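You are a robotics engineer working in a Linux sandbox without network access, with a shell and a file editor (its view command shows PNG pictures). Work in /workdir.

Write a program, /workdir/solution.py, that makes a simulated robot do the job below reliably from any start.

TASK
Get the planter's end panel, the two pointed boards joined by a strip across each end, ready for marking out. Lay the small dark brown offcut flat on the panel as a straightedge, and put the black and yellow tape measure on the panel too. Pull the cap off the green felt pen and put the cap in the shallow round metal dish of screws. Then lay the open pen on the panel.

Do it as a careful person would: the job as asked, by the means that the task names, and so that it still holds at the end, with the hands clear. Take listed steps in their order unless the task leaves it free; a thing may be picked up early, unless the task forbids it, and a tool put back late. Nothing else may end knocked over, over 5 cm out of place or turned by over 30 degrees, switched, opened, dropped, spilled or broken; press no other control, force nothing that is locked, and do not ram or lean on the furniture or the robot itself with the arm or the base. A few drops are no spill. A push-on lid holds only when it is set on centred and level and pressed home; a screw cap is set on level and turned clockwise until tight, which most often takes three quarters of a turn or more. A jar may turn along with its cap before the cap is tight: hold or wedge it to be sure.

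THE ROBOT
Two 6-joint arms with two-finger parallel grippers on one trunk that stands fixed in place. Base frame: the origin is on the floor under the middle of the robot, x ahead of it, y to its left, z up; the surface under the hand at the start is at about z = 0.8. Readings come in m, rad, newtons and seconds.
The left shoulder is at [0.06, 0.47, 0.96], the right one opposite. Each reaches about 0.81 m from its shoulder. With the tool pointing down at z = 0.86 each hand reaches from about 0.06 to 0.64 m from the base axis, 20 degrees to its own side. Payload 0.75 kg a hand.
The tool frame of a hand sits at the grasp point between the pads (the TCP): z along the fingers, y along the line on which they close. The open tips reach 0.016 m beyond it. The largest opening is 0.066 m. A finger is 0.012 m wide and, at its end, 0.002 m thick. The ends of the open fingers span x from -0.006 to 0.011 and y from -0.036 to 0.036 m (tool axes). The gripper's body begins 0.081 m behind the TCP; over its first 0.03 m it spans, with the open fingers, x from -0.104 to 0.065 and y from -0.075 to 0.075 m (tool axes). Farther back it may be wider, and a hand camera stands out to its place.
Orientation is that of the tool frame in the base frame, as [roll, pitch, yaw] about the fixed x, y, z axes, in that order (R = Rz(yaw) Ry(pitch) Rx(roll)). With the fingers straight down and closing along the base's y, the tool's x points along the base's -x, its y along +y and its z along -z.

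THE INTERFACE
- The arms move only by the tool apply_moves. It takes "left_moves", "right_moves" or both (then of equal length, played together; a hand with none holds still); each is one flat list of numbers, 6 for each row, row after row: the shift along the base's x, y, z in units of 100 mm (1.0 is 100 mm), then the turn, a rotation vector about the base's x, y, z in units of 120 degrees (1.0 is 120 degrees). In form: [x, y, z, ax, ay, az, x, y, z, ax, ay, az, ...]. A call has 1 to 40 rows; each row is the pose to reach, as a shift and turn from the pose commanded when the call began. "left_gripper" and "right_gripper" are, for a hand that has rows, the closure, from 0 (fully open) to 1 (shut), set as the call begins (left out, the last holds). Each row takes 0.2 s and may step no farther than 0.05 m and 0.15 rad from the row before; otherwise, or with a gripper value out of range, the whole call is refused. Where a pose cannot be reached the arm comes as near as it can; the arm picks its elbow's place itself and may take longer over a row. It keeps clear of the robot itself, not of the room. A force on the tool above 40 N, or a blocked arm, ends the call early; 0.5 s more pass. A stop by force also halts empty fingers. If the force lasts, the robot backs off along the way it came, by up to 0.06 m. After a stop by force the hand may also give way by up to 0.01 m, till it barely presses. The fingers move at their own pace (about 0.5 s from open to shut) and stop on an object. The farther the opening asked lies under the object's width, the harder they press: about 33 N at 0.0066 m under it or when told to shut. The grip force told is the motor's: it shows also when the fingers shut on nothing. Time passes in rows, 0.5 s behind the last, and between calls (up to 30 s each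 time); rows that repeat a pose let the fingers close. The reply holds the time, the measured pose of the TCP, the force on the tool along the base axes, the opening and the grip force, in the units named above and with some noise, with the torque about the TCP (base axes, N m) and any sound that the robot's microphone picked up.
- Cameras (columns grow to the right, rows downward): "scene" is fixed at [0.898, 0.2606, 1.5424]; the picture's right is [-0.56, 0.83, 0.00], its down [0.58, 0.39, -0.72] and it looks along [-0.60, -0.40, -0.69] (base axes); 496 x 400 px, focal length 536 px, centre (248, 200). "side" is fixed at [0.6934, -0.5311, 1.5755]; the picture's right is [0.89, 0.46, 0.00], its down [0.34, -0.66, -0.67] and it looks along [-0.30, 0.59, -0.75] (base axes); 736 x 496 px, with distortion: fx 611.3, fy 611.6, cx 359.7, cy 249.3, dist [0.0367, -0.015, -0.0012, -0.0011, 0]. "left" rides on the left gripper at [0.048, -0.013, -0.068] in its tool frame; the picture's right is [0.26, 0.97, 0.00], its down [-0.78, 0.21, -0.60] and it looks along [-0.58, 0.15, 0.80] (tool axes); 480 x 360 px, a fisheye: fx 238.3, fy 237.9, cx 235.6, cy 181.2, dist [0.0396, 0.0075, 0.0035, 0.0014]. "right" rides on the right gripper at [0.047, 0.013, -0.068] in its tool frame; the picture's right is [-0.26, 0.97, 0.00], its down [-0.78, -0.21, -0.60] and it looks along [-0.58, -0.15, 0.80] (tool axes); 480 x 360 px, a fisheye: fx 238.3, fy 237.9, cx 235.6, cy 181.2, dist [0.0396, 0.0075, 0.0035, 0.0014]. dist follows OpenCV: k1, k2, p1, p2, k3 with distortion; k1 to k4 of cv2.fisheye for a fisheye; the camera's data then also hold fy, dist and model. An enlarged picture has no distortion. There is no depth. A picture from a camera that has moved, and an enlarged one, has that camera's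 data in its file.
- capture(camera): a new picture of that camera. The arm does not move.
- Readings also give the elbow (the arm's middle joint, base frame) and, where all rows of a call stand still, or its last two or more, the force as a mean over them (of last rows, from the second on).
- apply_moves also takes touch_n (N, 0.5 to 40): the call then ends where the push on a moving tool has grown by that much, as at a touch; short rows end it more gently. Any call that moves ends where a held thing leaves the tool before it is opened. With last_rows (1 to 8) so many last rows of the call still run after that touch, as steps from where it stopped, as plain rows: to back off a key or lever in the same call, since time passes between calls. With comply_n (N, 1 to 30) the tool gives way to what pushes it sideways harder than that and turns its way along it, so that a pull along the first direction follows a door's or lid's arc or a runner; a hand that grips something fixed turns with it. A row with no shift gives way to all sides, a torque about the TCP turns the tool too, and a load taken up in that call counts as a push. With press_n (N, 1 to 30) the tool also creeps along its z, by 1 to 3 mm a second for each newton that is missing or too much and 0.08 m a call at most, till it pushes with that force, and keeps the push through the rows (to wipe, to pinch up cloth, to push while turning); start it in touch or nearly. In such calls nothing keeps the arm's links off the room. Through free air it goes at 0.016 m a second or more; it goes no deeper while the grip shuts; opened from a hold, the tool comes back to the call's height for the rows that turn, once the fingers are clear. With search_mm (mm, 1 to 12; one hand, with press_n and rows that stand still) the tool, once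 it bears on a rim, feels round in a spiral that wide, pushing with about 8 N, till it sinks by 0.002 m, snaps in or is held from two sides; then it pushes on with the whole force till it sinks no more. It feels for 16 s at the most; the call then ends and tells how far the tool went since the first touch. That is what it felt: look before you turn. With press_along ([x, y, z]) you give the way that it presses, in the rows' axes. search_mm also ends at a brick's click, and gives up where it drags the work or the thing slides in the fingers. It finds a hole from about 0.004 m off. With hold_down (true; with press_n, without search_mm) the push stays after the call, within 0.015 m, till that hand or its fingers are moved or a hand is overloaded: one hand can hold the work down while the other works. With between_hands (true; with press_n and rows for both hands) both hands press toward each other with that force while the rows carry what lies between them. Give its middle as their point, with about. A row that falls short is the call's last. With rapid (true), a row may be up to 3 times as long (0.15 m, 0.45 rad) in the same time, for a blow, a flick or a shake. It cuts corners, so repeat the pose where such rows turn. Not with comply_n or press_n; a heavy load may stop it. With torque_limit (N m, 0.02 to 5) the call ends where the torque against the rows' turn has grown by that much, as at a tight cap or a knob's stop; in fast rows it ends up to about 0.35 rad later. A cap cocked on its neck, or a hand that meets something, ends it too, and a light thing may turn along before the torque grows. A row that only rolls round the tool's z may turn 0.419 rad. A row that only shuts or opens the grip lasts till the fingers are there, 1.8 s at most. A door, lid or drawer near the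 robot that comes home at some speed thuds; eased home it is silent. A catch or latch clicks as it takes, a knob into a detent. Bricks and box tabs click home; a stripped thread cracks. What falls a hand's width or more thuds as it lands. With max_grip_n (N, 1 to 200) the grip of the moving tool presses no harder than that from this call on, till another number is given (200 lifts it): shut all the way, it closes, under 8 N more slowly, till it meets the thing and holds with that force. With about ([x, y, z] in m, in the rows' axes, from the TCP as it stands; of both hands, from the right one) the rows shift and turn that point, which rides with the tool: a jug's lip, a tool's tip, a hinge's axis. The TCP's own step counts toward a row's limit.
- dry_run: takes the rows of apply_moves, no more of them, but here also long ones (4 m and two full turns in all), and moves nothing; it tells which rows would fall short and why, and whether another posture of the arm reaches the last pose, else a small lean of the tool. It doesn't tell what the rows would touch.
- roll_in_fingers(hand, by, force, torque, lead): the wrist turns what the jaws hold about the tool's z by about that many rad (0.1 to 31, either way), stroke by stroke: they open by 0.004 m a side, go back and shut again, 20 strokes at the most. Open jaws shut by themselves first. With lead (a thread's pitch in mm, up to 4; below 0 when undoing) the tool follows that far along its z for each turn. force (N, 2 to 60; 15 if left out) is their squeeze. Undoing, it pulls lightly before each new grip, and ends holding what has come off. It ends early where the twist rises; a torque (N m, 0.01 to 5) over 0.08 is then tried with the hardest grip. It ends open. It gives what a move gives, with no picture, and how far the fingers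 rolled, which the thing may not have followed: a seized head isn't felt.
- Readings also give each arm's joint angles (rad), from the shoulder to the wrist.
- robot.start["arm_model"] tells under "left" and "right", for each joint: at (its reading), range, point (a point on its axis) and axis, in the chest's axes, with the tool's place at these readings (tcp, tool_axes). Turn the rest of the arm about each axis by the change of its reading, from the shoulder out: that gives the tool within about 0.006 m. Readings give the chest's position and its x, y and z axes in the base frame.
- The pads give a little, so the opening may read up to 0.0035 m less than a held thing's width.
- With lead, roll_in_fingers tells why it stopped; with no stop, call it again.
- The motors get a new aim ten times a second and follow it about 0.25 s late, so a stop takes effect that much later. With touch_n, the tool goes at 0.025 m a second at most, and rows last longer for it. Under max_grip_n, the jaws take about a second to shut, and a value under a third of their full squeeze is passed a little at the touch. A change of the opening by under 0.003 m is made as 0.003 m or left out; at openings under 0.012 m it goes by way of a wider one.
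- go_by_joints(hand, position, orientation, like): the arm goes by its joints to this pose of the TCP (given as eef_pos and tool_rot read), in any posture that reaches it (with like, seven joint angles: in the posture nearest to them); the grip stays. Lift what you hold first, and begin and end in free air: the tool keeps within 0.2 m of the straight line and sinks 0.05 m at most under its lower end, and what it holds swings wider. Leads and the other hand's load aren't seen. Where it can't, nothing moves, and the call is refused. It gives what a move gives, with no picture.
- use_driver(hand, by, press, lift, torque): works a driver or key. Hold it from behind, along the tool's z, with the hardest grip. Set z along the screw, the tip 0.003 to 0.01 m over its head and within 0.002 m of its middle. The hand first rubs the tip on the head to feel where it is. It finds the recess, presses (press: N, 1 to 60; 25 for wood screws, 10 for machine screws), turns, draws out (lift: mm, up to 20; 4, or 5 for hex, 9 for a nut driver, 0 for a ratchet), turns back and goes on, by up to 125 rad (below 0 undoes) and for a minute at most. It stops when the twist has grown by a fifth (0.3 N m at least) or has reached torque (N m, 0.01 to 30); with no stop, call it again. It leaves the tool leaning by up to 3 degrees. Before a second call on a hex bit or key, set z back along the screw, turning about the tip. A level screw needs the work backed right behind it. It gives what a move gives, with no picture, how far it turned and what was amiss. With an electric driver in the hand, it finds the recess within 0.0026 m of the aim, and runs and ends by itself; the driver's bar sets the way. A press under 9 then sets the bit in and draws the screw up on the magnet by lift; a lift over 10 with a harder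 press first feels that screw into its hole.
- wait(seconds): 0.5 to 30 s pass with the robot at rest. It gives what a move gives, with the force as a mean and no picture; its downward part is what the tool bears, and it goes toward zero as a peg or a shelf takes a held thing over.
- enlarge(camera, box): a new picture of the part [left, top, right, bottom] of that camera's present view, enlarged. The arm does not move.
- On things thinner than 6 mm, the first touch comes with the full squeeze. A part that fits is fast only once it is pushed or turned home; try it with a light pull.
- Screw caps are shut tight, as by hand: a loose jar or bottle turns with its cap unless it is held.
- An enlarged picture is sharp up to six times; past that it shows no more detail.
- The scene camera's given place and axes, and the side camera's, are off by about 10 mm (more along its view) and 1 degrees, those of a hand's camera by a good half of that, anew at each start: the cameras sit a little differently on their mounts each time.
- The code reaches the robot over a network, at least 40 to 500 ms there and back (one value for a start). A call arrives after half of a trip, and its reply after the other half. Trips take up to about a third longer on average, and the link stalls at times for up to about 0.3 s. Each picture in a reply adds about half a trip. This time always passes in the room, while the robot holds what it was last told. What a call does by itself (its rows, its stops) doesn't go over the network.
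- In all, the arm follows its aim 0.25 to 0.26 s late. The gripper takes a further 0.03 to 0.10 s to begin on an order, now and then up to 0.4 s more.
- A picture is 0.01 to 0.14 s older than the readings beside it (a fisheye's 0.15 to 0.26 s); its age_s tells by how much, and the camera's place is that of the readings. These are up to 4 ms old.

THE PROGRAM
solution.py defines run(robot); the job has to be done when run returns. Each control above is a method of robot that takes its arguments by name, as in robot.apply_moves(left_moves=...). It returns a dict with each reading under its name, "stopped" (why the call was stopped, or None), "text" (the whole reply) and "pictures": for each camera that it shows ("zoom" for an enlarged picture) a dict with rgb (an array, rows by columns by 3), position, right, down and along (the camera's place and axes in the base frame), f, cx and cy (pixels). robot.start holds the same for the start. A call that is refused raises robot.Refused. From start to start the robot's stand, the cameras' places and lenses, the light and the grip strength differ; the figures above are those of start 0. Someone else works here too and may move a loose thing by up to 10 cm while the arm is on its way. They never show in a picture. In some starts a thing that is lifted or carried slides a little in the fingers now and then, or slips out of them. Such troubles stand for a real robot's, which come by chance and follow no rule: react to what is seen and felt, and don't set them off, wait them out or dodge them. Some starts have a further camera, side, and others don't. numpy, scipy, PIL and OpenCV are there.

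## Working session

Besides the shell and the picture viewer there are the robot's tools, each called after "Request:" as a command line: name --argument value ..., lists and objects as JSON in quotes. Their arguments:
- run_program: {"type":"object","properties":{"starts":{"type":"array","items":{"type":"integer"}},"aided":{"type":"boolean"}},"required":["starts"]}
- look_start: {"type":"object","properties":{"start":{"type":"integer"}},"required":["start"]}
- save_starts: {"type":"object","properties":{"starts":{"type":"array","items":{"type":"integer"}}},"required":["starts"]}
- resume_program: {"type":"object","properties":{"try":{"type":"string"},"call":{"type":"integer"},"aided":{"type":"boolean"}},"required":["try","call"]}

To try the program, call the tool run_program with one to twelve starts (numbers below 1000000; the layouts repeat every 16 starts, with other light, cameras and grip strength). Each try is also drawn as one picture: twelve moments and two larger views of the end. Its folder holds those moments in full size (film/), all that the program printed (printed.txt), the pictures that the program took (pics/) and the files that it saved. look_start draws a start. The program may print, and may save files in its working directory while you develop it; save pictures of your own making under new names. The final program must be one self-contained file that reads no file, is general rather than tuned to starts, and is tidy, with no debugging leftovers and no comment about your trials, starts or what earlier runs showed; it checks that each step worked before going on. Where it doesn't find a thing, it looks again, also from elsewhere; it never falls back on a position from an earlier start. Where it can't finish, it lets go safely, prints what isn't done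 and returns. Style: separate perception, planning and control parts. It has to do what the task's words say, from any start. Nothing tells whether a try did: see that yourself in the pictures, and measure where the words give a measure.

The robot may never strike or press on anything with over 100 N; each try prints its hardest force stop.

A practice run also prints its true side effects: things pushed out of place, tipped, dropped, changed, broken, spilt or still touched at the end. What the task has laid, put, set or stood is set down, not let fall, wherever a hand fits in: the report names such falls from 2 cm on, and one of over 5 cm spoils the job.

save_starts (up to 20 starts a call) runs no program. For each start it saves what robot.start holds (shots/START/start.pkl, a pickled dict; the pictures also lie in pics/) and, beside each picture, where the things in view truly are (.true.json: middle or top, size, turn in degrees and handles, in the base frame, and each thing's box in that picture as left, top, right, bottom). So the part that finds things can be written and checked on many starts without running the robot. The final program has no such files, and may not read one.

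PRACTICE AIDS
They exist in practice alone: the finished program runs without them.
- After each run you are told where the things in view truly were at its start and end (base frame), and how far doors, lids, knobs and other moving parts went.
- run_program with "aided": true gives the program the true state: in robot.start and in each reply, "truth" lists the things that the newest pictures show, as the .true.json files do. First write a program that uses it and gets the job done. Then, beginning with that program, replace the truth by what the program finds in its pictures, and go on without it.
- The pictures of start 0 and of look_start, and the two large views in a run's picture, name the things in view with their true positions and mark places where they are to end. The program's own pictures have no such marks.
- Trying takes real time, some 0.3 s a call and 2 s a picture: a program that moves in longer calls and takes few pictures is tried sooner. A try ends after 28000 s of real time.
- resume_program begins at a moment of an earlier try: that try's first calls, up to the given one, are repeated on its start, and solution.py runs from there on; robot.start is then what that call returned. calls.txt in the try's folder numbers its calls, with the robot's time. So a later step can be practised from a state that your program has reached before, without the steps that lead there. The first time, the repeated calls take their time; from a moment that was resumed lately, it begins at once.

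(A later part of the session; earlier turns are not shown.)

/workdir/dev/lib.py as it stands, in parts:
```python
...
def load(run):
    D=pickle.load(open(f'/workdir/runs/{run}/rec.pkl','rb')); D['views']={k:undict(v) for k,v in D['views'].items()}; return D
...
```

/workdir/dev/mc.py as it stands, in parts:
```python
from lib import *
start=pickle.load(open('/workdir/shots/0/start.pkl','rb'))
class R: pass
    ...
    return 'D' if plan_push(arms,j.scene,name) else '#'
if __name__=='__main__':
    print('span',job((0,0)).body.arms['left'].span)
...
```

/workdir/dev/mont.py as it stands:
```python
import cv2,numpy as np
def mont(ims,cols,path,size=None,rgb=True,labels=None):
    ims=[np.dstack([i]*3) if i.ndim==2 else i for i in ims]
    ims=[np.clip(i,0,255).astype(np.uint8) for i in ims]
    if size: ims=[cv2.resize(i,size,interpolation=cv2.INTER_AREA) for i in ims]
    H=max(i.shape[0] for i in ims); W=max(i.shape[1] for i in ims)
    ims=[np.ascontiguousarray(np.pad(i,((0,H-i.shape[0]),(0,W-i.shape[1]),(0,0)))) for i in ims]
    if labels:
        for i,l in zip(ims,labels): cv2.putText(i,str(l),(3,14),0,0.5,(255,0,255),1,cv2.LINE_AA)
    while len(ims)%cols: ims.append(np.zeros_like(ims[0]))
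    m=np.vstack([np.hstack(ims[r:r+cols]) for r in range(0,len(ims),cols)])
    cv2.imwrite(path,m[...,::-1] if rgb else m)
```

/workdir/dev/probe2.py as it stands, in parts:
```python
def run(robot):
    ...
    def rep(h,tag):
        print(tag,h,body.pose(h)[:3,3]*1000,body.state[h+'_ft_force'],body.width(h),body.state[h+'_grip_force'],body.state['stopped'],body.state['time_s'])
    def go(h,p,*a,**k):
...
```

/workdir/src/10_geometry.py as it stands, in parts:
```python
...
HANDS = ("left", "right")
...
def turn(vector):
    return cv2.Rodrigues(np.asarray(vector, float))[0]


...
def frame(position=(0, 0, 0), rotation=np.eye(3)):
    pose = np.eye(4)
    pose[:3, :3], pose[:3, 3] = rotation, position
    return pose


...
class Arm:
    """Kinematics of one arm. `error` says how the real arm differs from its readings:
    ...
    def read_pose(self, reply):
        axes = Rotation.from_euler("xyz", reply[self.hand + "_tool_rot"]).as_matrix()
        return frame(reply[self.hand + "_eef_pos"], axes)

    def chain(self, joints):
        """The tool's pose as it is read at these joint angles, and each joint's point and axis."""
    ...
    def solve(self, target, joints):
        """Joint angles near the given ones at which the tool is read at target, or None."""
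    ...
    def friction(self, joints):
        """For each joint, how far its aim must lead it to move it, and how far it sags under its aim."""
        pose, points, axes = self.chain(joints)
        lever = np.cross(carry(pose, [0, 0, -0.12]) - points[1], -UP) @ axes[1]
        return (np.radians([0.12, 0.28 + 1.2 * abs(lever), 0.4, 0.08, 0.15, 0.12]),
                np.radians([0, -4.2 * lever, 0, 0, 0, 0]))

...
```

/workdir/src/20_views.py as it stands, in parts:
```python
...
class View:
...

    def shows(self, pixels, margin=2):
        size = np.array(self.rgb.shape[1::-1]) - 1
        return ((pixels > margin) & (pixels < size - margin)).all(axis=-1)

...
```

```bash
cd /workdir/runs && sed -n '/FAULT poked/,$p' 017_start0/log.txt | head -30 | cut -c1-260; echo ------; sed -n '/grip left/,$p' 017_start1/log.txt | tail -52 | head -36 | cut -c1-220; echo -----; grep -n -B14 -A8 'stopped in row' 017_start10/log.txt | cut -c1-230 | head -40; echo; grep -B16 -A12 'missed the pen' 017_start11/log.txt | cut -c1-230
```

```text
FAULT poked offcut 0.085 0.0
[63] move left [502.  98. 900.] yaw -90 lean 40 miss [-0.  -1.3 -0.1] 0.2deg n=2 F=[-15.7, 9.7, 1.6] w=0.0659 t=159.5
[65] move left [503.  98. 867.] yaw -90 lean 40 miss [ 0.6 -0.7  0.9] 0.1deg n=2 F=[5.5, -3.8, 3.2] w=0.0659 t=162.2
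  [69] #8 confirm PANEL 3 -> PANEL [521.5 -71.6 800. ] yaw -0.0 pitch 0 c=0.52 d=0.5 s=0.64/1.4 0.1s
  [69] #11 confirm OFFCUT 3 -> None s=0.00/2.0 0.1s
  [69] #12 find offcut 3 -> OFFCUT [592.6  96.8 810.5] yaw 88.1 pitch 0 c=0.78 s=0.82/2.1 0.5s
  [69] #14 confirm PEN 3 -> PEN [316.1 140.2 805.2] yaw -0.5 pitch -0 c=0.85 d=1.1 s=0.90/1.0 0.0s
no hand can take the offcut as it lies; making way
[71] grip left [503.  99. 865.] yaw -90 lean 40  n=1 F=[2.7, -0.9, 2.6] w=0.0659 t=167.4
[73] move left [503.  98. 902.] yaw -90 lean 40 miss [ 0.7 -0.9  1.9] 0.4deg n=2 F=[19.0, -10.9, -3.3] w=0.0659 t=170.1
[74] move left [503.  98. 937.] yaw -90 lean 40 miss [ 0.1 -0.3  1. ] 0.3deg n=1 F=[0.1, 0.2, -8.9] w=0.0659 t=172.1
[76] move left [642.  94. 937.] yaw -4 lean 50 miss [ 0.1 -0.9  1. ] 0.4deg n=2 F=[-3.1, 1.9, 4.4] w=0.0659 t=179.4
the left hand fell short of its goal; trying again
no hand can take the offcut as it lies; making way
  !call 80 stopped in row 3 (left hand): the force on the tool passed its limit at 40 N (the readings are from after the stop); the commanded pose is now the measured one heard: thud | stops so far: 1, the hardest at 40 N | stopped in row 3 (left hand): the fo
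the left hand was stopped: stopped in row 3 (left hand): the force on the tool passed its limit at 40 N (the readings are from after the stop); the commanded pose is now the measured one; trying again
  !call 81 None stops so far: 1, the hardest at 40 N
no hand can take the offcut as it lies; making way
  !call 82 None stops so far: 1, the hardest at 40 N
  !call 83 None stops so far: 1, the hardest at 40 N
  !call 84 None stops so far: 1, the hardest at 40 N
  !call 85 stopped in row 2 (left hand): the force on the tool passed its limit at 40 N (the readings are from after the stop); the commanded pose is now the measured one stops so far: 2, the hardest at 40 N | stopped in row 2 (left hand): the force on the too
the left hand was stopped: stopped in row 2 (left hand): the force on the tool passed its limit at 40 N (the readings are from after the stop); the commanded pose is now the measured one; trying again
  !call 86 None stops so far: 2, the hardest at 40 N
no hand can take the offcut as it lies; making way
  !call 87 None stops so far: 2, the hardest at 40 N
  !call 88 None stops so far: 2, the hardest at 40 N
  !call 89 stopped in row 2 (left hand): the force on the tool passed its limit at 40 N (the readings are from after the stop); the commanded pose is now the measured one stops so far: 3, the hardest at 40 N | stopped in row 2 (left hand): the force on the too
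the left hand was stopped: stopped in row 2 (left hand): the force on the tool passed its limit at 40 N (the readings are from after the stop); the commanded pose is now the measured one; trying again
  !call 90 None stops so far: 3, the hardest at 40 N
------
  [46] #3 find screw box 14 -> CARTON [762.  195.9 800. ] yaw -17.8 pitch 0 c=0.53 s=0.53/3.9 1.4s
  [46] #4 find offcut 14 -> OFFCUT [549.2 153.4 810.5] yaw 89.9 pitch 0 c=0.80 s=0.82/5.1 1.9s
  [46] #5 find tape 14 -> TAPE_STANDING [ 491.1 -196.5  827. ] yaw -0.2 pitch -0 c=0.73 s=0.74/5.7 7.2s
  [46] #6 find pen 14 -> PEN [362.6 195.3 805.2] yaw -0.4 pitch -0 c=0.86 s=0.87/4.6 4.0s
  [46] #7 find_clutter  14 -> 2  0.5s
[48] move left [549. 153. 900.] yaw -90 lean 40 miss [-0.5  0.1 -0.3] 0.6deg n=2 F=[-23.8, 9.6, -0.5] w=0.066 t=125.3
[52] move left [548. 153. 863.] yaw -90 lean 40 miss [-1.3  0.  -2.6] 0.4deg n=4 F=[-2.5, -1.3, -9.8] w=0.066 t=130.0
  [56] #8 confirm PANEL 3 -> PANEL [569.  -16.2 800. ] yaw -0.1 pitch 0 c=0.71 d=1.0 s=0.67/1.4 0.2s
  [56] #9 confirm DISH 3 -> DISH [529.3 303.9 800. ] yaw -0.0 pitch -0 c=0.60 d=0.6 s=0.57/2.0 0.1s
  [56] #10 confirm CARTON 3 -> CARTON [762.2 196.4 800. ] yaw -18.4 pitch 0 c=0.53 d=1.9 s=0.57/1.3 0.1s
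  [56] #11 confirm OFFCUT 3 -> OFFCUT [549.2 153.8 810.5] yaw 90.1 pitch 0 c=0.80 d=0.5 s=0.75/1.7 0.1s
  [56] #12 confirm TAPE_STANDING 3 -> TAPE_STANDING [ 490.2 -197.2  827. ] yaw -0.2 pitch 0 c=0.73 d=1.1 s=0.60/1.1 0.0s
[57] grip left [549. 154. 865.] yaw -90 lean 40  n=1 F=[-0.6, -1.4, -8.7] w=0.066 t=133.3
[59] move left [552. 154. 843.] yaw -90 lean 40 miss [2.7 0.4 2. ] 0.8deg n=2 F=[-13.7, 6.4, 3.7] w=0.066 t=136.0
[63] lower left [548. 153. 820.] yaw -89 lean 40 miss [-1.1 -0.3 -1.1] 0.6deg n=6 F=[-0.9, 0.9, 5.5] w=0.066 t=140.1
[64] grip left [549. 153. 820.] yaw -89 lean 40  n=1 F=[-5.9, 2.3, 5.7] w=0.049 t=141.3
[66] move left [550. 153. 845.] yaw -90 lean 40 miss [ 0.6 -0.3  3.7] 0.6deg n=2 F=[18.2, -6.8, -8.1] w=0.049 t=144.0
[67] move left [548. 152. 873.] yaw -90 lean 40 miss [-2.  -0.6  1.7] 0.3deg n=1 F=[-2.7, 0.4, -9.9] w=0.049 t=145.5
  !call 68 stopped in row 19 (left hand): the held thing left the tool; the commanded pose is now the measured one stopped in row 19 (left hand): the held thing left the tool; the commanded pose is now the measured one
the left hand was stopped: stopped in row 19 (left hand): the held thing left the tool; the commanded pose is now the measured one; trying again
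[71] move left [526.  88. 902.] yaw -41 lean 15 miss [ 1.5 -1.1  2. ] 0.1deg n=2 F=[-3.5, 2.4, -9.8] w=0.0 t=154.2
[72] move left [527.  87. 937.] yaw -41 lean 15 miss [ 1.3 -0.4 -0.2] 0.4deg n=1 F=[-1.6, 1.2, -9.3] w=0.0 t=155.9
[73] move left [508. 185. 981.] yaw -74 lean 10 miss [-0.8  0.3  3.8] 0.4deg n=1 F=[26.4, -16.3, 4.6] w=0.0 t=158.8
[74] grip left [508. 185. 981.] yaw -74 lean 10  n=1 F=[3.3, -2.5, 2.3] w=0.066 t=160.6
[78] move left [430. 113. 981.] yaw -4 lean 10 miss [0.6 0.2 4. ] 0.4deg n=2 F=[7.1, -6.9, 7.3] w=0.066 t=167.6
  [82] #14 find offcut 4 -> OFFCUT [517.2 104.1 810.5] yaw 176.4 pitch -0 c=0.71 s=0.71/4.0 0.9s
  [82] #15 confirm PANEL 4 -> PANEL [568.6 -15.3 800. ] yaw 0.1 pitch 0 c=0.71 d=1.1 s=0.67/3.1 0.2s
  [82] #16 confirm DISH 4 -> DISH [529.4 303.5 800. ] yaw -0.0 pitch -0 c=0.60 d=0.4 s=0.58/3.0 0.1s
  [82] #17 confirm CARTON 4 -> CARTON [762.  196.3 800. ] yaw -18.6 pitch 0 c=0.53 d=2.2 s=0.63/2.3 0.1s
  [82] #18 confirm TAPE_STANDING 4 -> TAPE_STANDING [ 490.8 -196.9  827. ] yaw -0.6 pitch -0 c=0.73 d=0.7 s=0.73/2.7 0.1s
  [82] #19 confirm PEN 4 -> PEN [362.7 195.6 805.2] yaw -0.3 pitch -0 c=0.86 d=0.4 s=0.82/2.5 0.1s
  [82] #20 confirm OFFCUT 4 -> OFFCUT [517.2 104.1 810.5] yaw 176.4 pitch -0 c=0.71 d=0.0 s=0.71/4.0 0.1s
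no hand can take the offcut as it lies; making way
the offcut can be neither taken nor slid; trying again
no hand can take the offcut as it lies; making way
the offcut can be neither taken nor slid; trying again
-----
111-[169] move right [ 569. -158.  908.] yaw 72 lean 20 miss [ 1.8 -0.4  2. ] 0.4deg n=2 F=[-19.8, -10.0, -1.2] w=0.0655 t=289.9
112-  [173] #52 find tape 4 -> TAPE_STANDING [580.8 -83.6 846. ] yaw 0.7 pitch 0 c=0.67 s=0.71/3.8 1.5s
113-  [173] #53 confirm PANEL 4 -> PANEL [570.9 -19.4 800. ] yaw 0.3 pitch -0 c=0.74 d=0.4 s=0.62/2.9 0.1s
114-  [173] #57 confirm OFFCUT 4 -> OFFCUT [500.1  31.3 829.5] yaw 0.6 pitch -0 c=0.77 d=1.9 s=0.76/2.7 0.1s
115-  [173] #58 confirm TAPE_STANDING 4 -> TAPE_STANDING [580.8 -83.6 846. ] yaw 0.7 pitch 0 c=0.67 d=0.0 s=0.67/3.8 0.0s
116-[174] move right [ 300. -500. 1043.] yaw -0 lean 0 miss [ 0.   0.4 -7. ] 0.4deg n=1 F=[11.9, 0.7, 3.8] w=0.0655 t=302.2
117-[176] move left [373. 225. 900.] yaw 40 lean 32 miss [ 0.6 -0.3  0.4] 0.4deg n=2 F=[-7.8, 10.8, 1.2] w=0.066 t=309.0
118-[177] move left [374. 224. 864.] yaw 40 lean 32 miss [ 1.4 -1.5  1.8] 0.5deg n=1 F=[2.6, -3.2, 5.2] w=0.066 t=310.9
119-  [181] #60 confirm DISH 3 -> DISH [532.  299.3 800. ] yaw -0.0 pitch -0 c=0.51 d=1.5 s=0.39/2.0 0.0s
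120-  [181] #62 confirm PEN 3 -> PEN [415.  261.  805.2] yaw 39.8 pitch 0 c=0.87 d=0.6 s=0.87/2.9 0.1s
121-  [181] #63 confirm OFFCUT 3 -> OFFCUT [500.6  31.3 829.5] yaw 0.7 pitch 0 c=0.77 d=1.9 s=0.78/1.8 0.0s
122-[182] grip left [374. 223. 863.] yaw 40 lean 32  n=1 F=[2.3, -3.2, 4.3] w=0.032 t=314.2
123-[183] move left [372. 226. 837.] yaw 40 lean 32 miss [-0.1  0.1 -0. ] 0.1deg n=1 F=[2.2, -2.6, 5.2] w=0.032 t=315.9
124-[188] lower left [373. 225. 819.] yaw 40 lean 32 miss [ 0.2 -0.4  2.5] 0.3deg n=6 F=[0.0, -5.0, 11.7] w=0.0325 t=321.0
125:  !call 189 stopped in row 1 (left hand): the force on the tool passed its limit at 40 N (the readings are from after the stop); the commanded pose is now the measured one stops so far: 1, the hardest at 40 N | stopped in row 
126:the left hand was stopped: stopped in row 1 (left hand): the force on the tool passed its limit at 40 N (the readings are from after the stop); the commanded pose is now the measured one; trying again
127-  !call 190 None stops so far: 1, the hardest at 40 N
128-  !call 191 None stops so far: 1, the hardest at 40 N
129-[191] grip left [371. 227. 820.] yaw 39 lean 32  n=1 F=[-2.2, 2.8, -0.5] w=0.021 t=324.8
130-  !call 192 None stops so far: 1, the hardest at 40 N
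131-[192] move left [370. 229. 896.] yaw 39 lean 32 miss [-1.3  2.  -3.9] 0.2deg n=1 F=[-1.9, 1.7, -9.6] w=0.021 t=327.4
132-  !call 193 None stops so far: 1, the hardest at 40 N
133-  !call 194 None stops so far: 1, the hardest at 40 N
134-[194] move left [415. 297. 929.] yaw -65 lean 0 miss [1.6 0.1 1.9] 0.4deg n=2 F=[8.2, -4.7, -4.2] w=0.021 t=335.5

[157] lower left [258. 195. 813.] yaw -0 lean 32 miss [ 0.3 -1.2 -4.2] 0.4deg n=8 F=[-0.1, -3.0, 6.3] w=0.0319 t=303.9
[158] grip left [258. 195. 812.] yaw -0 lean 32  n=1 F=[0.0, -4.3, 6.8] w=0.0092 t=305.3
[160] move left [258. 196. 835.] yaw -0 lean 32 miss [-0.3  0.4  0.1] 0.2deg n=2 F=[5.7, -10.1, -8.7] w=0.0092 t=308.2
[161] move left [258. 195. 886.] yaw -0 lean 32 miss [ 0.7 -0.4  0. ] 0.4deg n=1 F=[-0.5, 0.4, -11.7] w=0.0092 t=310.8
[164] move left [411. 199. 885.] yaw -90 lean 32 miss [ 1.7 -0.7 -0.5] 0.3deg n=3 F=[1.7, -1.7, 4.5] w=0.0092 t=322.0
[165] move left [410. 199. 848.] yaw -90 lean 32 miss [ 0.5 -0.7 -0.9] 0.1deg n=1 F=[3.3, 0.1, 5.1] w=0.0092 t=323.8
  [167] #52 confirm PANEL 2 -> PANEL [519.7 -16.1 800. ] yaw 0.1 pitch -0 c=0.64 d=1.5 s=0.63/1.4 0.1s
  [167] #53 confirm DISH 2 -> DISH [479.6 304.1 800. ] yaw -0.0 pitch -0 c=0.60 d=0.4 s=0.57/1.8 0.0s
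  [167] #55 confirm OFFCUT 2 -> OFFCUT [452.2  36.6 829.5] yaw 0.6 pitch -0 c=0.80 d=1.1 s=0.78/2.0 0.0s
  [167] #56 confirm TAPE_STANDING 2 -> TAPE_STANDING [530.6 -79.1 846. ] yaw -0.6 pitch 0 c=0.71 d=1.9 s=0.61/1.4 0.0s
[168] grip right [ 297. -500. 1046.] yaw 0 lean 0  n=1 F=[3.7, -1.5, 0.9] w=0.04 t=326.4
[172] move right [364.  62. 909.] yaw 90 lean 35 miss [-0.7  0.5 -0.7] 0.4deg n=4 F=[13.4, 16.1, -0.8] w=0.04 t=335.2
[175] move right [408.  76. 891.] yaw 90 lean 35 miss [-1.3  0.1  2.3] 0.3deg n=1 F=[-16.7, -19.3, -0.1] w=0.04 t=338.7
  [177] #57 confirm_held PEN 4 -> PEN [-41.4   0.7  35.5] yaw 178.5 pitch 31 c=0.00 d=2.8 s=0.85/2.7 0.7s
[182] move right [409. 105. 853.] yaw 91 lean 36 miss [0.9 1.2 5.1] 0.6deg n=5 F=[20.3, 27.9, -4.3] w=0.04 t=348.8
[183] grip right [409. 104. 854.] yaw 91 lean 35  n=1 F=[-4.8, -5.4, -6.6] w=0.0 t=350.2
the second hand missed the pen; trying again
[185] move right [410. 104. 900.] yaw 91 lean 36 miss [ 0.5 -0.3 -0.3] 0.2deg n=1 F=[-0.7, -1.7, -8.9] w=0.0 t=354.0
[187] move right [ 298. -501. 1052.] yaw -0 lean 0 miss [-1.8 -1.2  1.7] 0.4deg n=2 F=[-9.2, 2.2, -9.1] w=0.0 t=361.2
[188] move left [409. 200. 849.] yaw -90 lean 31 miss [-0.1  1.3 -2. ] 0.2deg n=1 F=[-0.7, 1.2, -9.0] w=0.0092 t=362.4
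  [190] #58 confirm PANEL 2 -> PANEL [519.7 -16.  800. ] yaw 0.1 pitch -0 c=0.64 d=1.4 s=0.62/1.4 0.1s
  [190] #59 confirm DISH 2 -> DISH [479.7 304.1 800. ] yaw -0.0 pitch -0 c=0.60 d=0.4 s=0.58/1.8 0.0s
  [190] #61 confirm OFFCUT 2 -> OFFCUT [452.2  36.6 829.5] yaw 0.6 pitch -0 c=0.80 d=1.2 s=0.77/2.0 0.0s
  [190] #62 confirm TAPE_STANDING 2 -> TAPE_STANDING [530.4 -79.1 846. ] yaw -0.5 pitch 0 c=0.71 d=1.7 s=0.61/1.4 0.0s
[191] grip right [ 299. -502. 1052.] yaw -0 lean 0  n=1 F=[-4.6, 2.1, -1.5] w=0.04 t=364.9
[195] move right [364.  64. 908.] yaw 91 lean 35 miss [-0.3 -0.1 -0.7] 0.6deg n=4 F=[11.3, 15.1, -0.2] w=0.04 t=373.7
[198] move right [409.  78. 887.] yaw 90 lean 35 miss [ 0.4  0.1 -1.3] 0.2deg n=1 F=[-16.7, -20.2, 0.3] w=0.04 t=377.4
  [200] #63 confirm_held PEN 4 -> PEN [-37.7   0.9  38.4] yaw 178.6 pitch 34 c=0.00 d=8.6 s=0.85/2.5 0.6s
[205] move right [413. 103. 850.] yaw 91 lean 35 miss [-0.8 -0.5 -0.2] 0.2deg n=5 F=[9.7, 11.7, -5.6] w=0.04 t=387.4
```

View /workdir/runs/017_start0/film.png

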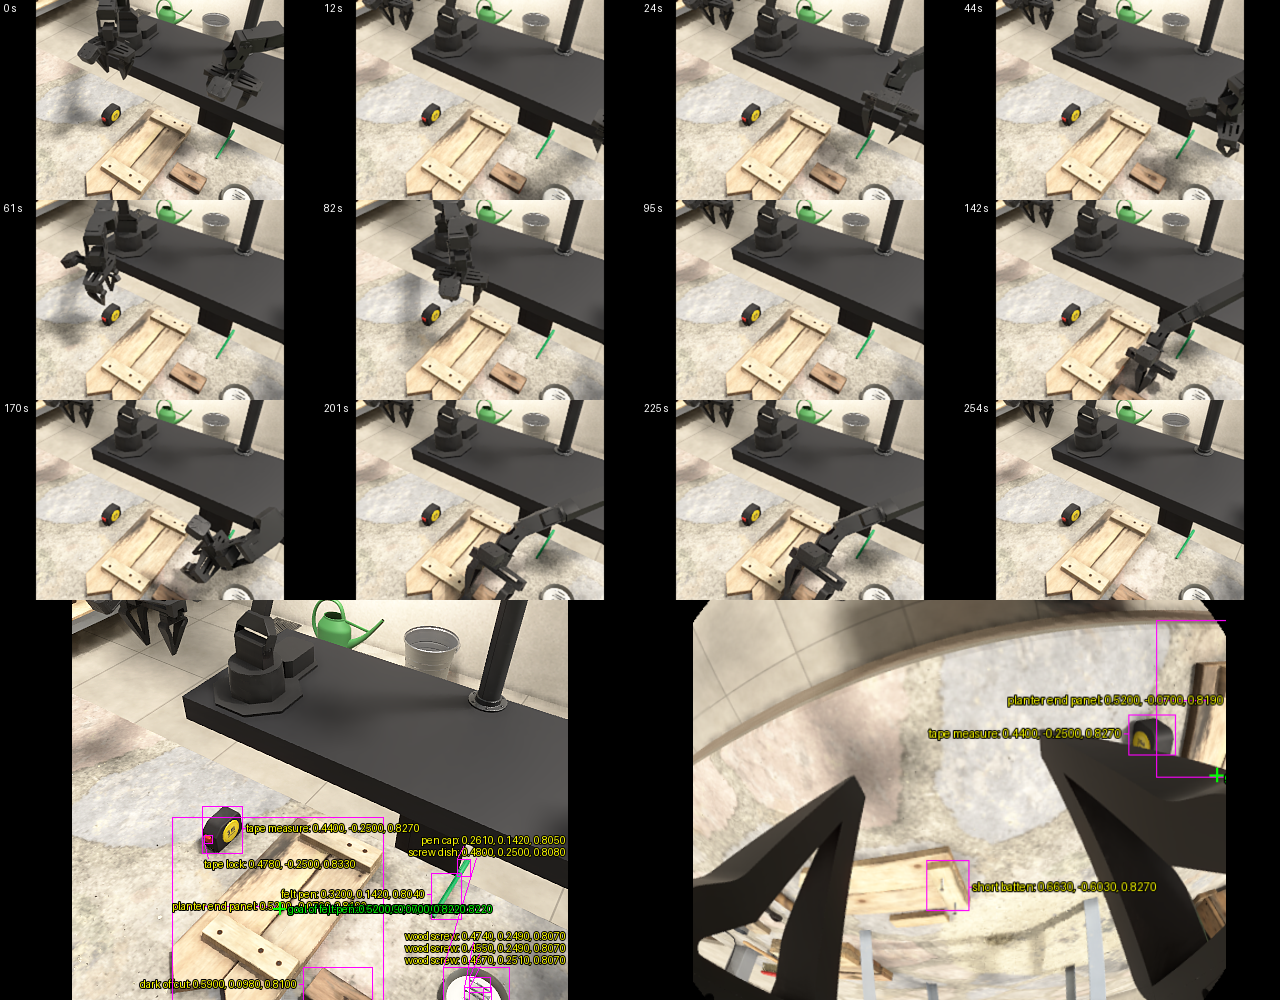

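```bash
cd /workdir/dev && cat > h1.py <<'E'
from lib import *
def show(run,a,b,hand):
    D=load(run); st=dict(D['start']); 
    for i in range(a,b+1):
        n,k,r=D['calls'][i-1]
        mv=np.array(k.get(hand+'_moves',[0]*6)).reshape(-1,6)
        print(i,n,len(mv),'cmd',(mv[-1,:3]*100).round(1),(mv[-1,3:]*120).round(2),k.get(hand+'_gripper'),'pos',(np.array(r[hand+'_eef_pos'])*1000).round(1),'F',r[hand+'_ft_force'],'T',r[hand+'_ft_torque'],'w',r[hand+'_width'],'q',np.degrees(np.array(r[hand+'_joint angles'])[[0,1,3,4,5,6]]).round(1))
show(*sys.argv[1:2],int(sys.argv[2]),int(sys.argv[3]),sys.argv[4])
E
sed -i 's/^def show/np.set_printoptions(precision=2)\ndef show/' h1.py
python h1.py 017_start10 182 191 left; echo; python h1.py 017_start11 172 183 right; echo;  python h1.py 017_start11 198 206 right; grep -A40 'stopped in row 1' ../runs/017_start10/log.txt | grep -v '!call' | grep -E 'lower|grip|PEN' | cut -c1-200
```

```text
182 apply_moves 2 cmd [0. 0. 0.] [0. 0. 0.] 0.5151515151515151 pos [373.3 224.9 861.5] F [2.3, -3.2, 4.3] T [0.27, 0.13, 0.26] w 0.032 q [ 53.4  19.7 109.9 -38.2  58.4 117.6]
183 apply_moves 5 cmd [ -0.5   3.3 -26.1] [0.39 0.27 0.68] None pos [371.5 227.3 835.8] F [2.2, -2.6, 5.2] T [0.29, 0.16, 0.26] w 0.032 q [ 53.3  22.8 111.  -39.5  55.7 120.8]
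184 apply_moves 2 cmd [ 0.1 -0.  -4. ] [-0.01 -0.01 -0.  ] None pos [371.6 227.4 831.9] F [0.6, -4.4, 5.8] T [0.32, 0.12, 0.23] w 0.032 q [ 53.3  23.3 111.1 -39.8  55.2 121.2]
185 apply_moves 2 cmd [-0.8 -0.9 -4.2] [ 0.04  0.02 -0.16] None pos [371.7 227.5 827.5] F [0.6, -1.4, 5.5] T [0.38, 0.13, 0.24] w 0.032 q [ 53.3  24.  111.2 -40.1  54.7 121.8]
186 apply_moves 2 cmd [-0.3 -0.4 -4.4] [ 0.   -0.   -0.07] None pos [371.9 227.3 823.4] F [2.2, -3.7, 6.9] T [0.34, 0.16, 0.22] w 0.032 q [ 53.3  24.5 111.3 -40.4  54.2 122.5]
187 apply_moves 2 cmd [-0.2 -0.1 -4.2] [ 0.02  0.01 -0.04] None pos [371.4 227.4 818.8] F [1.3, -1.3, 5.1] T [0.36, 0.09, 0.25] w 0.032 q [ 53.4  25.2 111.4 -40.7  53.8 123. ]
188 apply_moves 2 cmd [ 1.   1.1 -3.4] [-0.07  0.01  0.19] None pos [371.8 226.9 818.4] F [0.0, -5.0, 11.7] T [0.5, 0.32, 0.36] w 0.0325 q [ 53.5  25.2 111.5 -41.1  53.5 123.2]
189 apply_moves 2 cmd [ 0. -0.  0.] [-0. -0.  0.] 1.0 pos [370.7 228.5 818.4] F [-0.3, -0.9, 1.0] T [-0.3, -0.01, -0.27] w 0.0127 q [ 53.5  25.2 111.6 -41.1  53.9 122.9]
190 wait 1 cmd [0 0 0] [0 0 0] None pos [370.6 228.6 818.5] F [0.7, -0.3, 0.7] T [-0.15, -0.02, -0.11] w 0.013 q [ 53.5  25.2 111.6 -41.1  53.9 122.9]
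191 apply_moves 2 cmd [0. 0. 0.] [0. 0. 0.] 0.6818181818181819 pos [370.6 228.6 818.5] F [-2.2, 2.8, -0.5] T [-0.06, -0.03, 0.0] w 0.021 q [ 53.5  25.2 111.6 -41.1  53.9 122.9]

172 apply_moves 2 cmd [ 0.3 -2.9 -3.1] [-0.26  0.03 -0.15] None pos [362.   60.9 910. ] F [13.4, 16.1, -0.8] T [-0.18, 0.32, 0.1] w 0.04 q [ 54.2  37.   70.4  26.8  46.4 -44. ]
173 wait 1 cmd [0 0 0] [0 0 0] None pos [361.9  60.7 910. ] F [12.5, 15.7, -0.8] T [-0.16, 0.29, 0.11] w 0.04 q [ 54.2  36.9  70.5  26.8  46.4 -44. ]

198 apply_moves 5 cmd [ 48.5  14.7 -33.3] [-1.21  0.87 -0.76] None pos [407.5  76.8 887.6] F [-16.7, -20.2, 0.3] T [0.07, -0.14, -0.04] w 0.04 q [ 51.5  47.4  55.5  26.   51.2 -44.2]
199 wait 1 cmd [0 0 0] [0 0 0] None pos [407.8  77.  887.8] F [-15.1, -18.2, 0.2] T [0.09, -0.13, -0.06] w 0.04 q [ 51.5  47.4  55.4  26.   51.2 -44.2]
[191] grip left [371. 227. 820.] yaw 39 lean 32  n=1 F=[-2.2, 2.8, -0.5] w=0.021 t=324.8
[195] grip left [415. 297. 929.] yaw -65 lean 0  n=1 F=[-2.5, 1.7, -0.9] w=0.0658 t=337.1
  [202] #65 find pen 4 -> PEN [414.8 261.2 805.2] yaw 39.1 pitch 0 c=0.87 s=0.87/3.7 1.0s
  [202] #69 confirm PEN 4 -> PEN [414.8 261.2 805.2] yaw 39.1 pitch 0 c=0.87 d=0.0 s=0.87/3.7 0.0s
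  [208] #75 confirm PEN 3 -> PEN [414.9 261.5 805.2] yaw 39.0 pitch -0 c=0.87 d=0.4 s=0.86/2.9 0.1s
[209] grip left [371. 226. 860.] yaw 39 lean 32  n=1 F=[-0.2, 1.2, 4.6] w=0.0318 t=359.2
[215] lower left [372. 226. 819.] yaw 39 lean 32 miss [ 0.6 -1.1  2.5] 0.2deg n=6 F=[-12.1, 11.3, 10.8] w=0.0325 t=366.0
[216] grip left [373. 226. 819.] yaw 39 lean 32  n=1 F=[-7.8, 5.5, 8.7] w=0.0095 t=367.2Traceback (most recent call last):
  File "/workdir/dev/h1.py", line 9, in <module>
    show(*sys.argv[1:2],int(sys.argv[2]),int(sys.argv[3]),sys.argv[4])
    ~~~~^^^^^^^^^^^^^^^^^^^^^^^^^^^^^^^^^^^^^^^^^^^^^^^^^^^^^^^^^^^^^^
  File "/workdir/dev/h1.py", line 8, in show
    print(i,n,len(mv),'cmd',(mv[-1,:3]*100).round(1),(mv[-1,3:]*120).round(2),k.get(hand+'_gripper'),'pos',(np.array(r[hand+'_eef_pos'])*1000).round(1),'F',r[hand+'_ft_force'],'T',r[hand+'_ft_torque'],'w',r[hand+'_width'],'q',np.degrees(np.array(r[hand+'_joint angles'])[[0,1,3,4,5,6]]).round(1))
                                                                                                                     ~^^^^^^^^^^^^^^^^^
KeyError: 'right_eef_pos'
Traceback (most recent call last):
  File "/workdir/dev/h1.py", line 9, in <module>
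    show(*sys.argv[1:2],int(sys.argv[2]),int(sys.argv[3]),sys.argv[4])
    ~~~~^^^^^^^^^^^^^^^^^^^^^^^^^^^^^^^^^^^^^^^^^^^^^^^^^^^^^^^^^^^^^^
  File "/workdir/dev/h1.py", line 8, in show
    print(i,n,len(mv),'cmd',(mv[-1,:3]*100).round(1),(mv[-1,3:]*120).round(2),k.get(hand+'_gripper'),'pos',(np.array(r[hand+'_eef_pos'])*1000).round(1),'F',r[hand+'_ft_force'],'T',r[hand+'_ft_torque'],'w',r[hand+'_width'],'q',np.degrees(np.array(r[hand+'_joint angles'])[[0,1,3,4,5,6]]).round(1))
                                                                                                                     ~^^^^^^^^^^^^^^^^^
KeyError: 'right_eef_pos'
```

```bash
cd /workdir/dev && sed -i "s/^        mv=np.array/        if hand+'_eef_pos' not in r: continue\n        mv=np.array/" h1.py && python h1.py 017_start11 175 183 right; echo;  python h1.py 017_start11 201 206 right; python - <<'E'
from lib import *
import os
rows=[]
for run in sorted(os.listdir('/workdir/runs')):
    if run[:3]<'010' or not os.path.exists(f'/workdir/runs/{run}/rec.pkl'): continue
    D=pickle.load(open(f'/workdir/runs/{run}/rec.pkl','rb'))
    best={}
    for i,(n,k,r) in enumerate(D['calls']):
        for h in HANDS:
            if h+'_ft_force' in r and h+'_moves' in k:
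                f=np.linalg.norm(r[h+'_ft_force'])
                if f>best.get(h,(0,))[0]: best[h]=(round(f),i+1,(np.array(r[h+'_eef_pos'])*1000).round().astype(int).tolist(),round(np.degrees(r[h+'_joint angles'][3])))
    print(run,best)
E
```

```text
175 apply_moves 4 cmd [ 47.6  15.  -33.1] [-0.98  0.32 -0.23] None pos [406.4  74.7 892.2] F [-16.7, -19.3, -0.1] T [0.2, -0.06, -0.16] w 0.04 q [ 51.4  46.5  56.5  26.4  51.1 -44.8]
176 wait 1 cmd [0 0 0] [0 0 0] None pos [406.7  74.8 892.4] F [-14.8, -17.3, 0.6] T [0.17, -0.04, -0.12] w 0.04 q [ 51.4  46.5  56.4  26.3  51.1 -44.8]
178 apply_moves 10 cmd [ -2.3  30.1 -42.5] [-0.07  0.18  1.32] None pos [407.2 103.9 849.2] F [-18.9, -25.2, 1.7] T [0.33, -0.15, -0.12] w 0.04 q [ 53.   56.3  46.   25.7  51.5 -43.5]
179 apply_moves 2 cmd [ 2.3 -0.6 18.5] [ 1.33 -0.9  -0.01] None pos [406.7 104.  848.5] F [15.9, 20.6, -3.3] T [-0.11, -0.06, 0.04] w 0.04 q [ 53.   56.3  46.1  25.9  51.4 -43.8]
180 apply_moves 2 cmd [-0.7 -1.5 -0.1] [0.03 0.07 0.05] None pos [404.8 101.6 843.1] F [19.8, 25.8, -4.4] T [-0.35, 0.18, 0.18] w 0.04 q [ 53.   56.3  47.1  26.1  51.1 -44.1]
181 apply_moves 2 cmd [1.7 1.8 9. ] [ 0.7  -0.5   0.09] None pos [405.5 101.8 844.7] F [2.9, 5.9, -8.1] T [0.06, 0.08, 0.03] w 0.04 q [ 53.   56.2  46.9  26.1  51.2 -44.2]
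182 apply_moves 2 cmd [0.4 0.5 3.9] [ 0.32 -0.04 -0.21] None pos [406.9 103.7 853.6] F [20.3, 27.9, -4.3] T [-0.33, 0.12, 0.2] w 0.04 q [ 52.9  55.5  46.9  26.3  51.  -44.2]
183 apply_moves 2 cmd [0. 0. 0.] [0. 0. 0.] 1.0 pos [406.9 102.8 854.8] F [-4.8, -5.4, -6.6] T [0.25, -0.24, -0.14] w 0.0 q [ 52.8  55.5  46.7  26.4  51.6 -44.2]

201 apply_moves 9 cmd [  2.3  28.1 -35.8] [0.16 0.13 1.38] None pos [411.9 105.  852.4] F [-11.9, -16.2, 2.0] T [0.13, -0.02, -0.08] w 0.04 q [ 52.7  57.3  43.5  25.6  53.  -42.8]
202 apply_moves 2 cmd [ 2.2 -1.9 15.5] [ 0.98 -1.11  0.19] None pos [410.8 103.7 848.8] F [17.5, 22.0, -1.9] T [-0.27, 0.12, 0.11] w 0.04 q [ 52.7  57.3  44.   25.7  53.  -43.7]
203 apply_moves 2 cmd [ 0.4 -1.2  2.7] [ 0.31 -0.13 -0.33] None pos [410.1 100.5 843.4] F [21.8, 28.4, -4.5] T [-0.39, 0.14, 0.2] w 0.04 q [ 52.6  57.   45.6  25.9  52.1 -43.9]
204 apply_moves 2 cmd [-0.2  2.4  8.4] [ 0.46 -0.32  0.19] None pos [410.9 101.5 848.6] F [13.5, 16.9, -5.8] T [-0.24, 0.3, 0.15] w 0.04 q [ 52.6  56.8  45.   25.7  52.7 -43.6]
205 apply_moves 2 cmd [-0.5  1.9  3.5] [ 0.5  -0.36  0.16] None pos [410.5 102.1 851.4] F [9.7, 11.7, -5.6] T [-0.17, 0.29, 0.13] w 0.04 q [ 52.6  56.6  44.9  25.7  52.6 -43.6]
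206 apply_moves 2 cmd [0. 0. 0.] [0. 0. 0.] 1.0 pos [411.8 102.3 852.8] F [16.1, 19.6, 0.5] T [-0.3, 0.32, 0.07] w 0.0076 q [ 52.6  56.5  44.9  25.6  52.4 -43.6]
010_start10 {'left': (30, 19, [450, 102, 982], 46), 'right': (32, 40, [453, -97, 980], 42)}
010_start11 {'left': (33, 19, [450, 101, 985], 42), 'right': (30, 40, [451, -101, 984], 46)}
010_start12 {'left': (27, 19, [449, 92, 984], 47), 'right': (32, 40, [452, -103, 984], 43)}
010_start14 {'left': (33, 19, [447, 92, 983], 46), 'right': (31, 40, [448, -102, 982], 47)}
010_start2 {'left': (30, 310, [421, 43, 932], 47), 'right': (33, 40, [451, -100, 984], 45)}
010_start8 {'left': (28, 19, [448, 90, 983], 45), 'right': (29, 40, [450, -101, 986], 47)}
011_start16 {'left': (24, 63, [475, 35, 880], 54), 'right': (27, 139, [496, -148, 931], 49)}
011_start17 {'left': (34, 19, [448, 106, 979], 46), 'right': (32, 40, [447, -89, 985], 46)}
011_start18 {'left': (30, 19, [447, 93, 983], 47), 'right': (35, 187, [367, 133, 852], 53)}
011_start19 {'left': (32, 19, [449, 102, 978], 43), 'right': (26, 40, [445, -94, 983], 48)}
011_start20 {'left': (30, 87, [495, 123, 983], 55), 'right': (31, 40, [452, -104, 984], 39)}
011_start21 {'left': (28, 19, [456, 92, 978], 47), 'right': (29, 40, [453, -97, 989], 41)}
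011_start22 {'left': (33, 242, [425, -42, 906], 52), 'right': (32, 40, [454, -102, 982], 40)}
011_start23 {'left': (29, 19, [453, 102, 982], 45), 'right': (25, 124, [575, -78, 895], 60)}
011_start24 {'left': (27, 19, [455, 97, 986], 44), 'right': (26, 176, [365, 136, 854], 54)}
011_start25 {'left': (35, 19, [451, 101, 987], 42), 'right': (33, 40, [452, -101, 985], 46)}
011_start26 {'left': (31, 19, [448, 97, 981], 45), 'right': (28, 247, [509, -110, 894], 63)}
011_start27 {'left': (28, 95, [456, 96, 924], 62), 'right': (29, 40, [448, -98, 983], 46)}
015_start19 {'left': (32, 109, [527, 174, 933], 43), 'right': (24, 235, [496, -142, 933], 54)}
015_start25 {'left': (35, 19, [451, 102, 985], 43), 'right': (33, 40, [451, -102, 983], 46)}
017_start0 {'left': (39, 93, [645, 85, 920], 54), 'right': (29, 40, [448, -104, 984], 43)}
017_start1 {'left': (34, 19, [450, 99, 981], 41), 'right': (29, 40, [451, -97, 982], 49)}
017_start10 {'left': (30, 19, [449, 103, 981], 46), 'right': (33, 40, [452, -97, 981], 41)}
017_start11 {'left': (30, 19, [450, 101, 986], 41), 'right': (36, 203, [410, 100, 843], 46)}
017_start12 {'left': (29, 66, [470, 30, 880], 58), 'right': (30, 40, [452, -105, 984], 43)}
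017_start3 {'left': (28, 62, [475, 42, 881], 53), 'right': (26, 40, [447, -94, 982], 47)}
017_start4 {'left': (29, 19, [453, 91, 982], 48), 'right': (32, 40, [451, -104, 983], 39)}
017_start5 {'left': (28, 18, [460, 91, 979], 44), 'right': (33, 191, [417, 97, 865], 47)}
017_start6 {'left': (31, 19, [446, 99, 982], 49), 'right': (32, 40, [449, -103, 983], 42)}
017_start7 {'left': (29, 92, [449, 58, 914], 55), 'right': (27, 40, [452, -97, 982], 45)}
017_start9 {'left': (33, 19, [447, 104, 985], 45), 'right': (32, 40, [448, -100, 986], 46)}
```

```bash
cd /workdir/dev && cat > h2.py <<'E'
from lib import *
import os
np.set_printoptions(precision=2)
def rows(run):
    D=pickle.load(open(f'/workdir/runs/{run}/rec.pkl','rb')); st=dict(D['start']); st['pictures']=pickle.load(open('/workdir/shots/0/start.pkl','rb'))['pictures']
    out=[]
    for h in HANDS:
        arm=Arm(st,h); q=arm.solve(arm.read_pose(st),np.array(st[h+'_joint angles'])[arm.JOINTS]); aimq=q+arm.friction(q)[1]; aim=arm.chain(aimq)[0]
        for i,(n,k,r) in enumerate(D['calls']):
            if h+'_eef_pos' not in r: continue
            q2=arm.solve(arm.read_pose(r),np.array(r[h+'_joint angles'])[arm.JOINTS])
            if h+'_moves' in k:
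                if r['stopped']: break
                mv=np.array(k[h+'_moves']).reshape(-1,6)*np.repeat([.1,np.radians(120)],3)
                P=lambda m: frame(aim[:3,3]+m[:3],turn(m[3:])@aim[:3,:3])
                a2=arm.solve(P(mv[-1]),q2); ap=arm.solve(P(mv[-3]),q2) if len(mv)>2 else aimq
                if a2 is None or ap is None: break
                aim=P(mv[-1]); sl,sag=arm.friction(q2)
                out.append(dict(run=run,h=h,i=i+1,n=len(mv),q=q2,dq=q2-q,da=a2-aimq,last=a2-ap,lead=a2-q2-sag,sl=sl,sag=sag,w=r[h+'_width'],grip=r[h+'_grip_force'],z=r[h+'_eef_pos'][2],F=r[h+'_ft_force']))
                aimq=a2
            q=q2
    return out
if __name__=='__main__':
    R=[]
    for run in sorted(os.listdir('/workdir/runs')):
        if run[:3]>='010' and os.path.exists(f'/workdir/runs/{run}/rec.pkl'): R+=rows(run)
    pickle.dump(R,open('h2.pkl','wb')); print(len(R))
E
python h2.py && cat > h3.py <<'E'
from lib import *
np.set_printoptions(precision=2)
R=pickle.load(open('h2.pkl','rb')); W={}
for a,b in zip(R,R[1:]):
    if a['run']!=b['run'] or a['h']!=b['h'] or b['n']>2 or b['z']<.845: continue
    for j in range(6):
        th=np.radians(.12)
        if abs(a['dq'][j])>th and abs(b['dq'][j])>th and a['dq'][j]*b['dq'][j]<0 and a['last'][j]*a['dq'][j]>0 and b['da'][j]*b['dq'][j]>0:
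            W.setdefault((a['run'],a['h']),[[] for _ in range(6)])[j].append(abs(b['lead'][j]-a['lead'][j])/2/b['sl'][j])
for k,v in list(W.items())[:44]: print(k,' | '.join('%.2f±%.2f(%d)'%(np.median(x),np.std(x),len(x)) if x else '-' for x in v))
for j in range(6): print(j,np.percentile(np.concatenate([v[j] for v in W.values()]),[5,25,50,75,95]))
E
python h3.py
```

```text
4547
('010_start10', 'left') - | - | 0.52±0.28(3) | 0.71±1.01(4) | 0.88±0.55(2) | 1.64±0.82(4)
('010_start11', 'left') - | 1.31±0.00(1) | - | 1.01±0.27(2) | 0.28±0.25(2) | 0.33±0.00(1)
('010_start11', 'right') 0.37±0.01(2) | - | 0.66±0.11(4) | 0.76±0.78(4) | 0.35±0.13(2) | 0.44±0.44(5)
('010_start12', 'left') - | 1.38±0.00(1) | 0.82±0.00(1) | 3.03±0.00(1) | - | 1.17±0.00(1)
('010_start12', 'right') - | 1.43±0.00(1) | 0.28±0.00(1) | 0.46±0.40(4) | 0.20±0.00(1) | 0.43±0.17(3)
('010_start14', 'left') - | 1.32±0.00(1) | - | - | - | -
('010_start14', 'right') 0.04±0.00(1) | - | - | 0.46±0.19(5) | 0.49±0.12(4) | 0.82±0.81(5)
('010_start2', 'left') 0.41±0.00(1) | 1.30±0.00(1) | 0.51±0.09(2) | 1.84±1.17(3) | 1.96±0.40(2) | 1.15±1.03(6)
('010_start2', 'right') - | - | 0.69±0.00(1) | 2.00±0.93(2) | 0.66±0.11(2) | 1.22±0.32(2)
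('010_start8', 'left') - | - | 0.65±0.00(1) | 1.14±0.00(1) | 0.30±0.00(1) | -
('010_start8', 'right') - | - | 0.14±0.00(1) | 1.28±1.03(4) | - | 0.99±0.67(5)
('011_start16', 'left') 0.21±0.00(1) | - | - | 2.49±0.00(1) | - | -
('011_start16', 'right') - | 1.16±0.00(1) | 0.63±0.26(6) | 0.42±0.31(2) | 0.62±0.53(7) | 0.24±0.18(5)
('011_start17', 'left') - | 0.84±0.00(1) | 0.87±0.00(1) | 1.06±1.03(3) | 0.05±0.00(1) | 0.60±0.35(2)
('011_start17', 'right') - | - | 0.56±0.21(4) | 1.00±0.84(6) | 0.52±0.32(3) | 0.90±0.50(11)
('011_start18', 'left') - | - | - | 2.64±0.00(1) | - | 1.00±0.64(2)
('011_start18', 'right') - | 1.17±0.00(1) | 0.61±0.25(4) | 0.68±0.67(5) | 1.49±0.32(3) | 2.47±0.00(1)
('011_start20', 'left') - | - | - | 0.50±0.40(3) | 1.30±0.00(1) | 0.78±0.60(3)
('011_start20', 'right') - | - | 0.48±0.29(4) | 0.67±0.00(1) | 0.64±0.00(1) | 1.76±0.93(3)
('011_start21', 'left') - | - | 0.61±0.00(1) | 1.40±0.42(4) | 0.52±0.16(2) | 1.01±0.98(2)
('011_start21', 'right') 0.51±0.03(2) | 0.94±0.00(1) | 0.61±0.27(6) | 0.33±0.00(1) | 0.27±0.31(6) | 0.87±0.40(2)
('011_start22', 'left') - | - | 0.81±0.23(2) | 0.51±0.25(5) | 0.51±0.42(3) | 0.97±0.44(4)
('011_start22', 'right') - | - | - | 1.40±1.39(2) | 0.18±0.00(1) | 0.33±0.09(3)
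('011_start23', 'left') - | - | 0.68±0.06(2) | 1.91±1.22(4) | - | 0.93±0.71(6)
('011_start23', 'right') - | - | 0.62±0.28(3) | 3.86±2.15(3) | 0.29±0.24(4) | 0.58±1.39(8)
('011_start24', 'left') - | - | 0.04±0.00(1) | 5.36±0.00(1) | 0.95±0.15(2) | 2.93±0.00(1)
('011_start24', 'right') 0.65±0.22(2) | - | 0.64±0.21(5) | 2.80±1.12(5) | 0.57±0.65(7) | 0.73±0.91(6)
('011_start26', 'left') - | - | 0.31±0.25(4) | 1.88±0.43(4) | 0.60±0.17(2) | 1.11±0.75(7)
('011_start26', 'right') - | - | 0.73±0.20(2) | 0.39±0.32(2) | 0.87±0.00(1) | 1.33±0.69(3)
('011_start27', 'left') - | - | 0.53±0.45(4) | 1.76±1.15(2) | 0.21±0.24(3) | 0.38±0.63(5)
('011_start27', 'right') - | - | 0.50±0.26(3) | 0.40±0.29(5) | 0.14±0.00(1) | 0.62±0.30(3)
('015_start19', 'left') - | - | 0.28±0.00(1) | 2.85±1.00(3) | 1.44±0.81(2) | 1.24±0.96(5)
('015_start19', 'right') 0.49±0.00(1) | - | 0.60±0.17(5) | 1.01±0.82(5) | 0.26±0.14(4) | 0.95±0.86(6)
('015_start25', 'left') - | - | 0.54±0.06(3) | 0.98±0.38(6) | 0.33±0.21(2) | 0.47±0.84(7)
('015_start25', 'right') - | - | 1.12±0.17(4) | 1.36±0.17(2) | 0.49±0.78(7) | 0.99±0.09(3)
('017_start0', 'left') - | - | - | 1.15±0.00(1) | 0.68±0.00(1) | 0.45±0.31(3)
('017_start1', 'left') - | - | - | 2.06±0.00(1) | - | -
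('017_start10', 'right') - | - | 0.43±0.33(3) | 1.43±1.09(10) | 0.89±0.43(2) | 0.55±0.45(11)
('017_start11', 'left') 0.10±0.00(1) | 1.27±0.00(1) | 1.47±0.41(2) | 1.32±1.29(5) | 0.49±0.82(3) | 1.35±1.16(4)
('017_start11', 'right') 0.45±0.00(1) | - | 0.66±0.41(11) | 1.39±1.17(6) | 0.77±0.61(9) | 0.45±0.08(3)
('017_start12', 'left') - | - | - | 2.08±0.72(6) | 1.06±0.00(1) | 0.93±0.53(5)
('017_start12', 'right') 0.67±0.51(2) | - | 1.06±0.00(1) | 0.87±1.90(3) | 0.58±0.48(5) | 1.12±1.16(3)
('017_start3', 'left') - | - | 0.19±0.21(3) | 0.01±0.00(1) | - | 0.41±0.33(4)
('017_start3', 'right') 0.45±0.00(1) | - | 0.51±0.08(5) | 1.27±0.27(5) | 0.67±0.31(2) | 0.89±0.00(1)
0 [0.09 0.32 0.44 0.49 0.95]
1 [0.89 1.17 1.27 1.32 1.4 ]
2 [0.08 0.41 0.58 0.74 1.11]
3 [0.07 0.43 1.09 2.   3.57]
4 [0.1  0.27 0.51 0.91 1.78]
5 [0.07 0.36 0.77 1.47 2.49]
```

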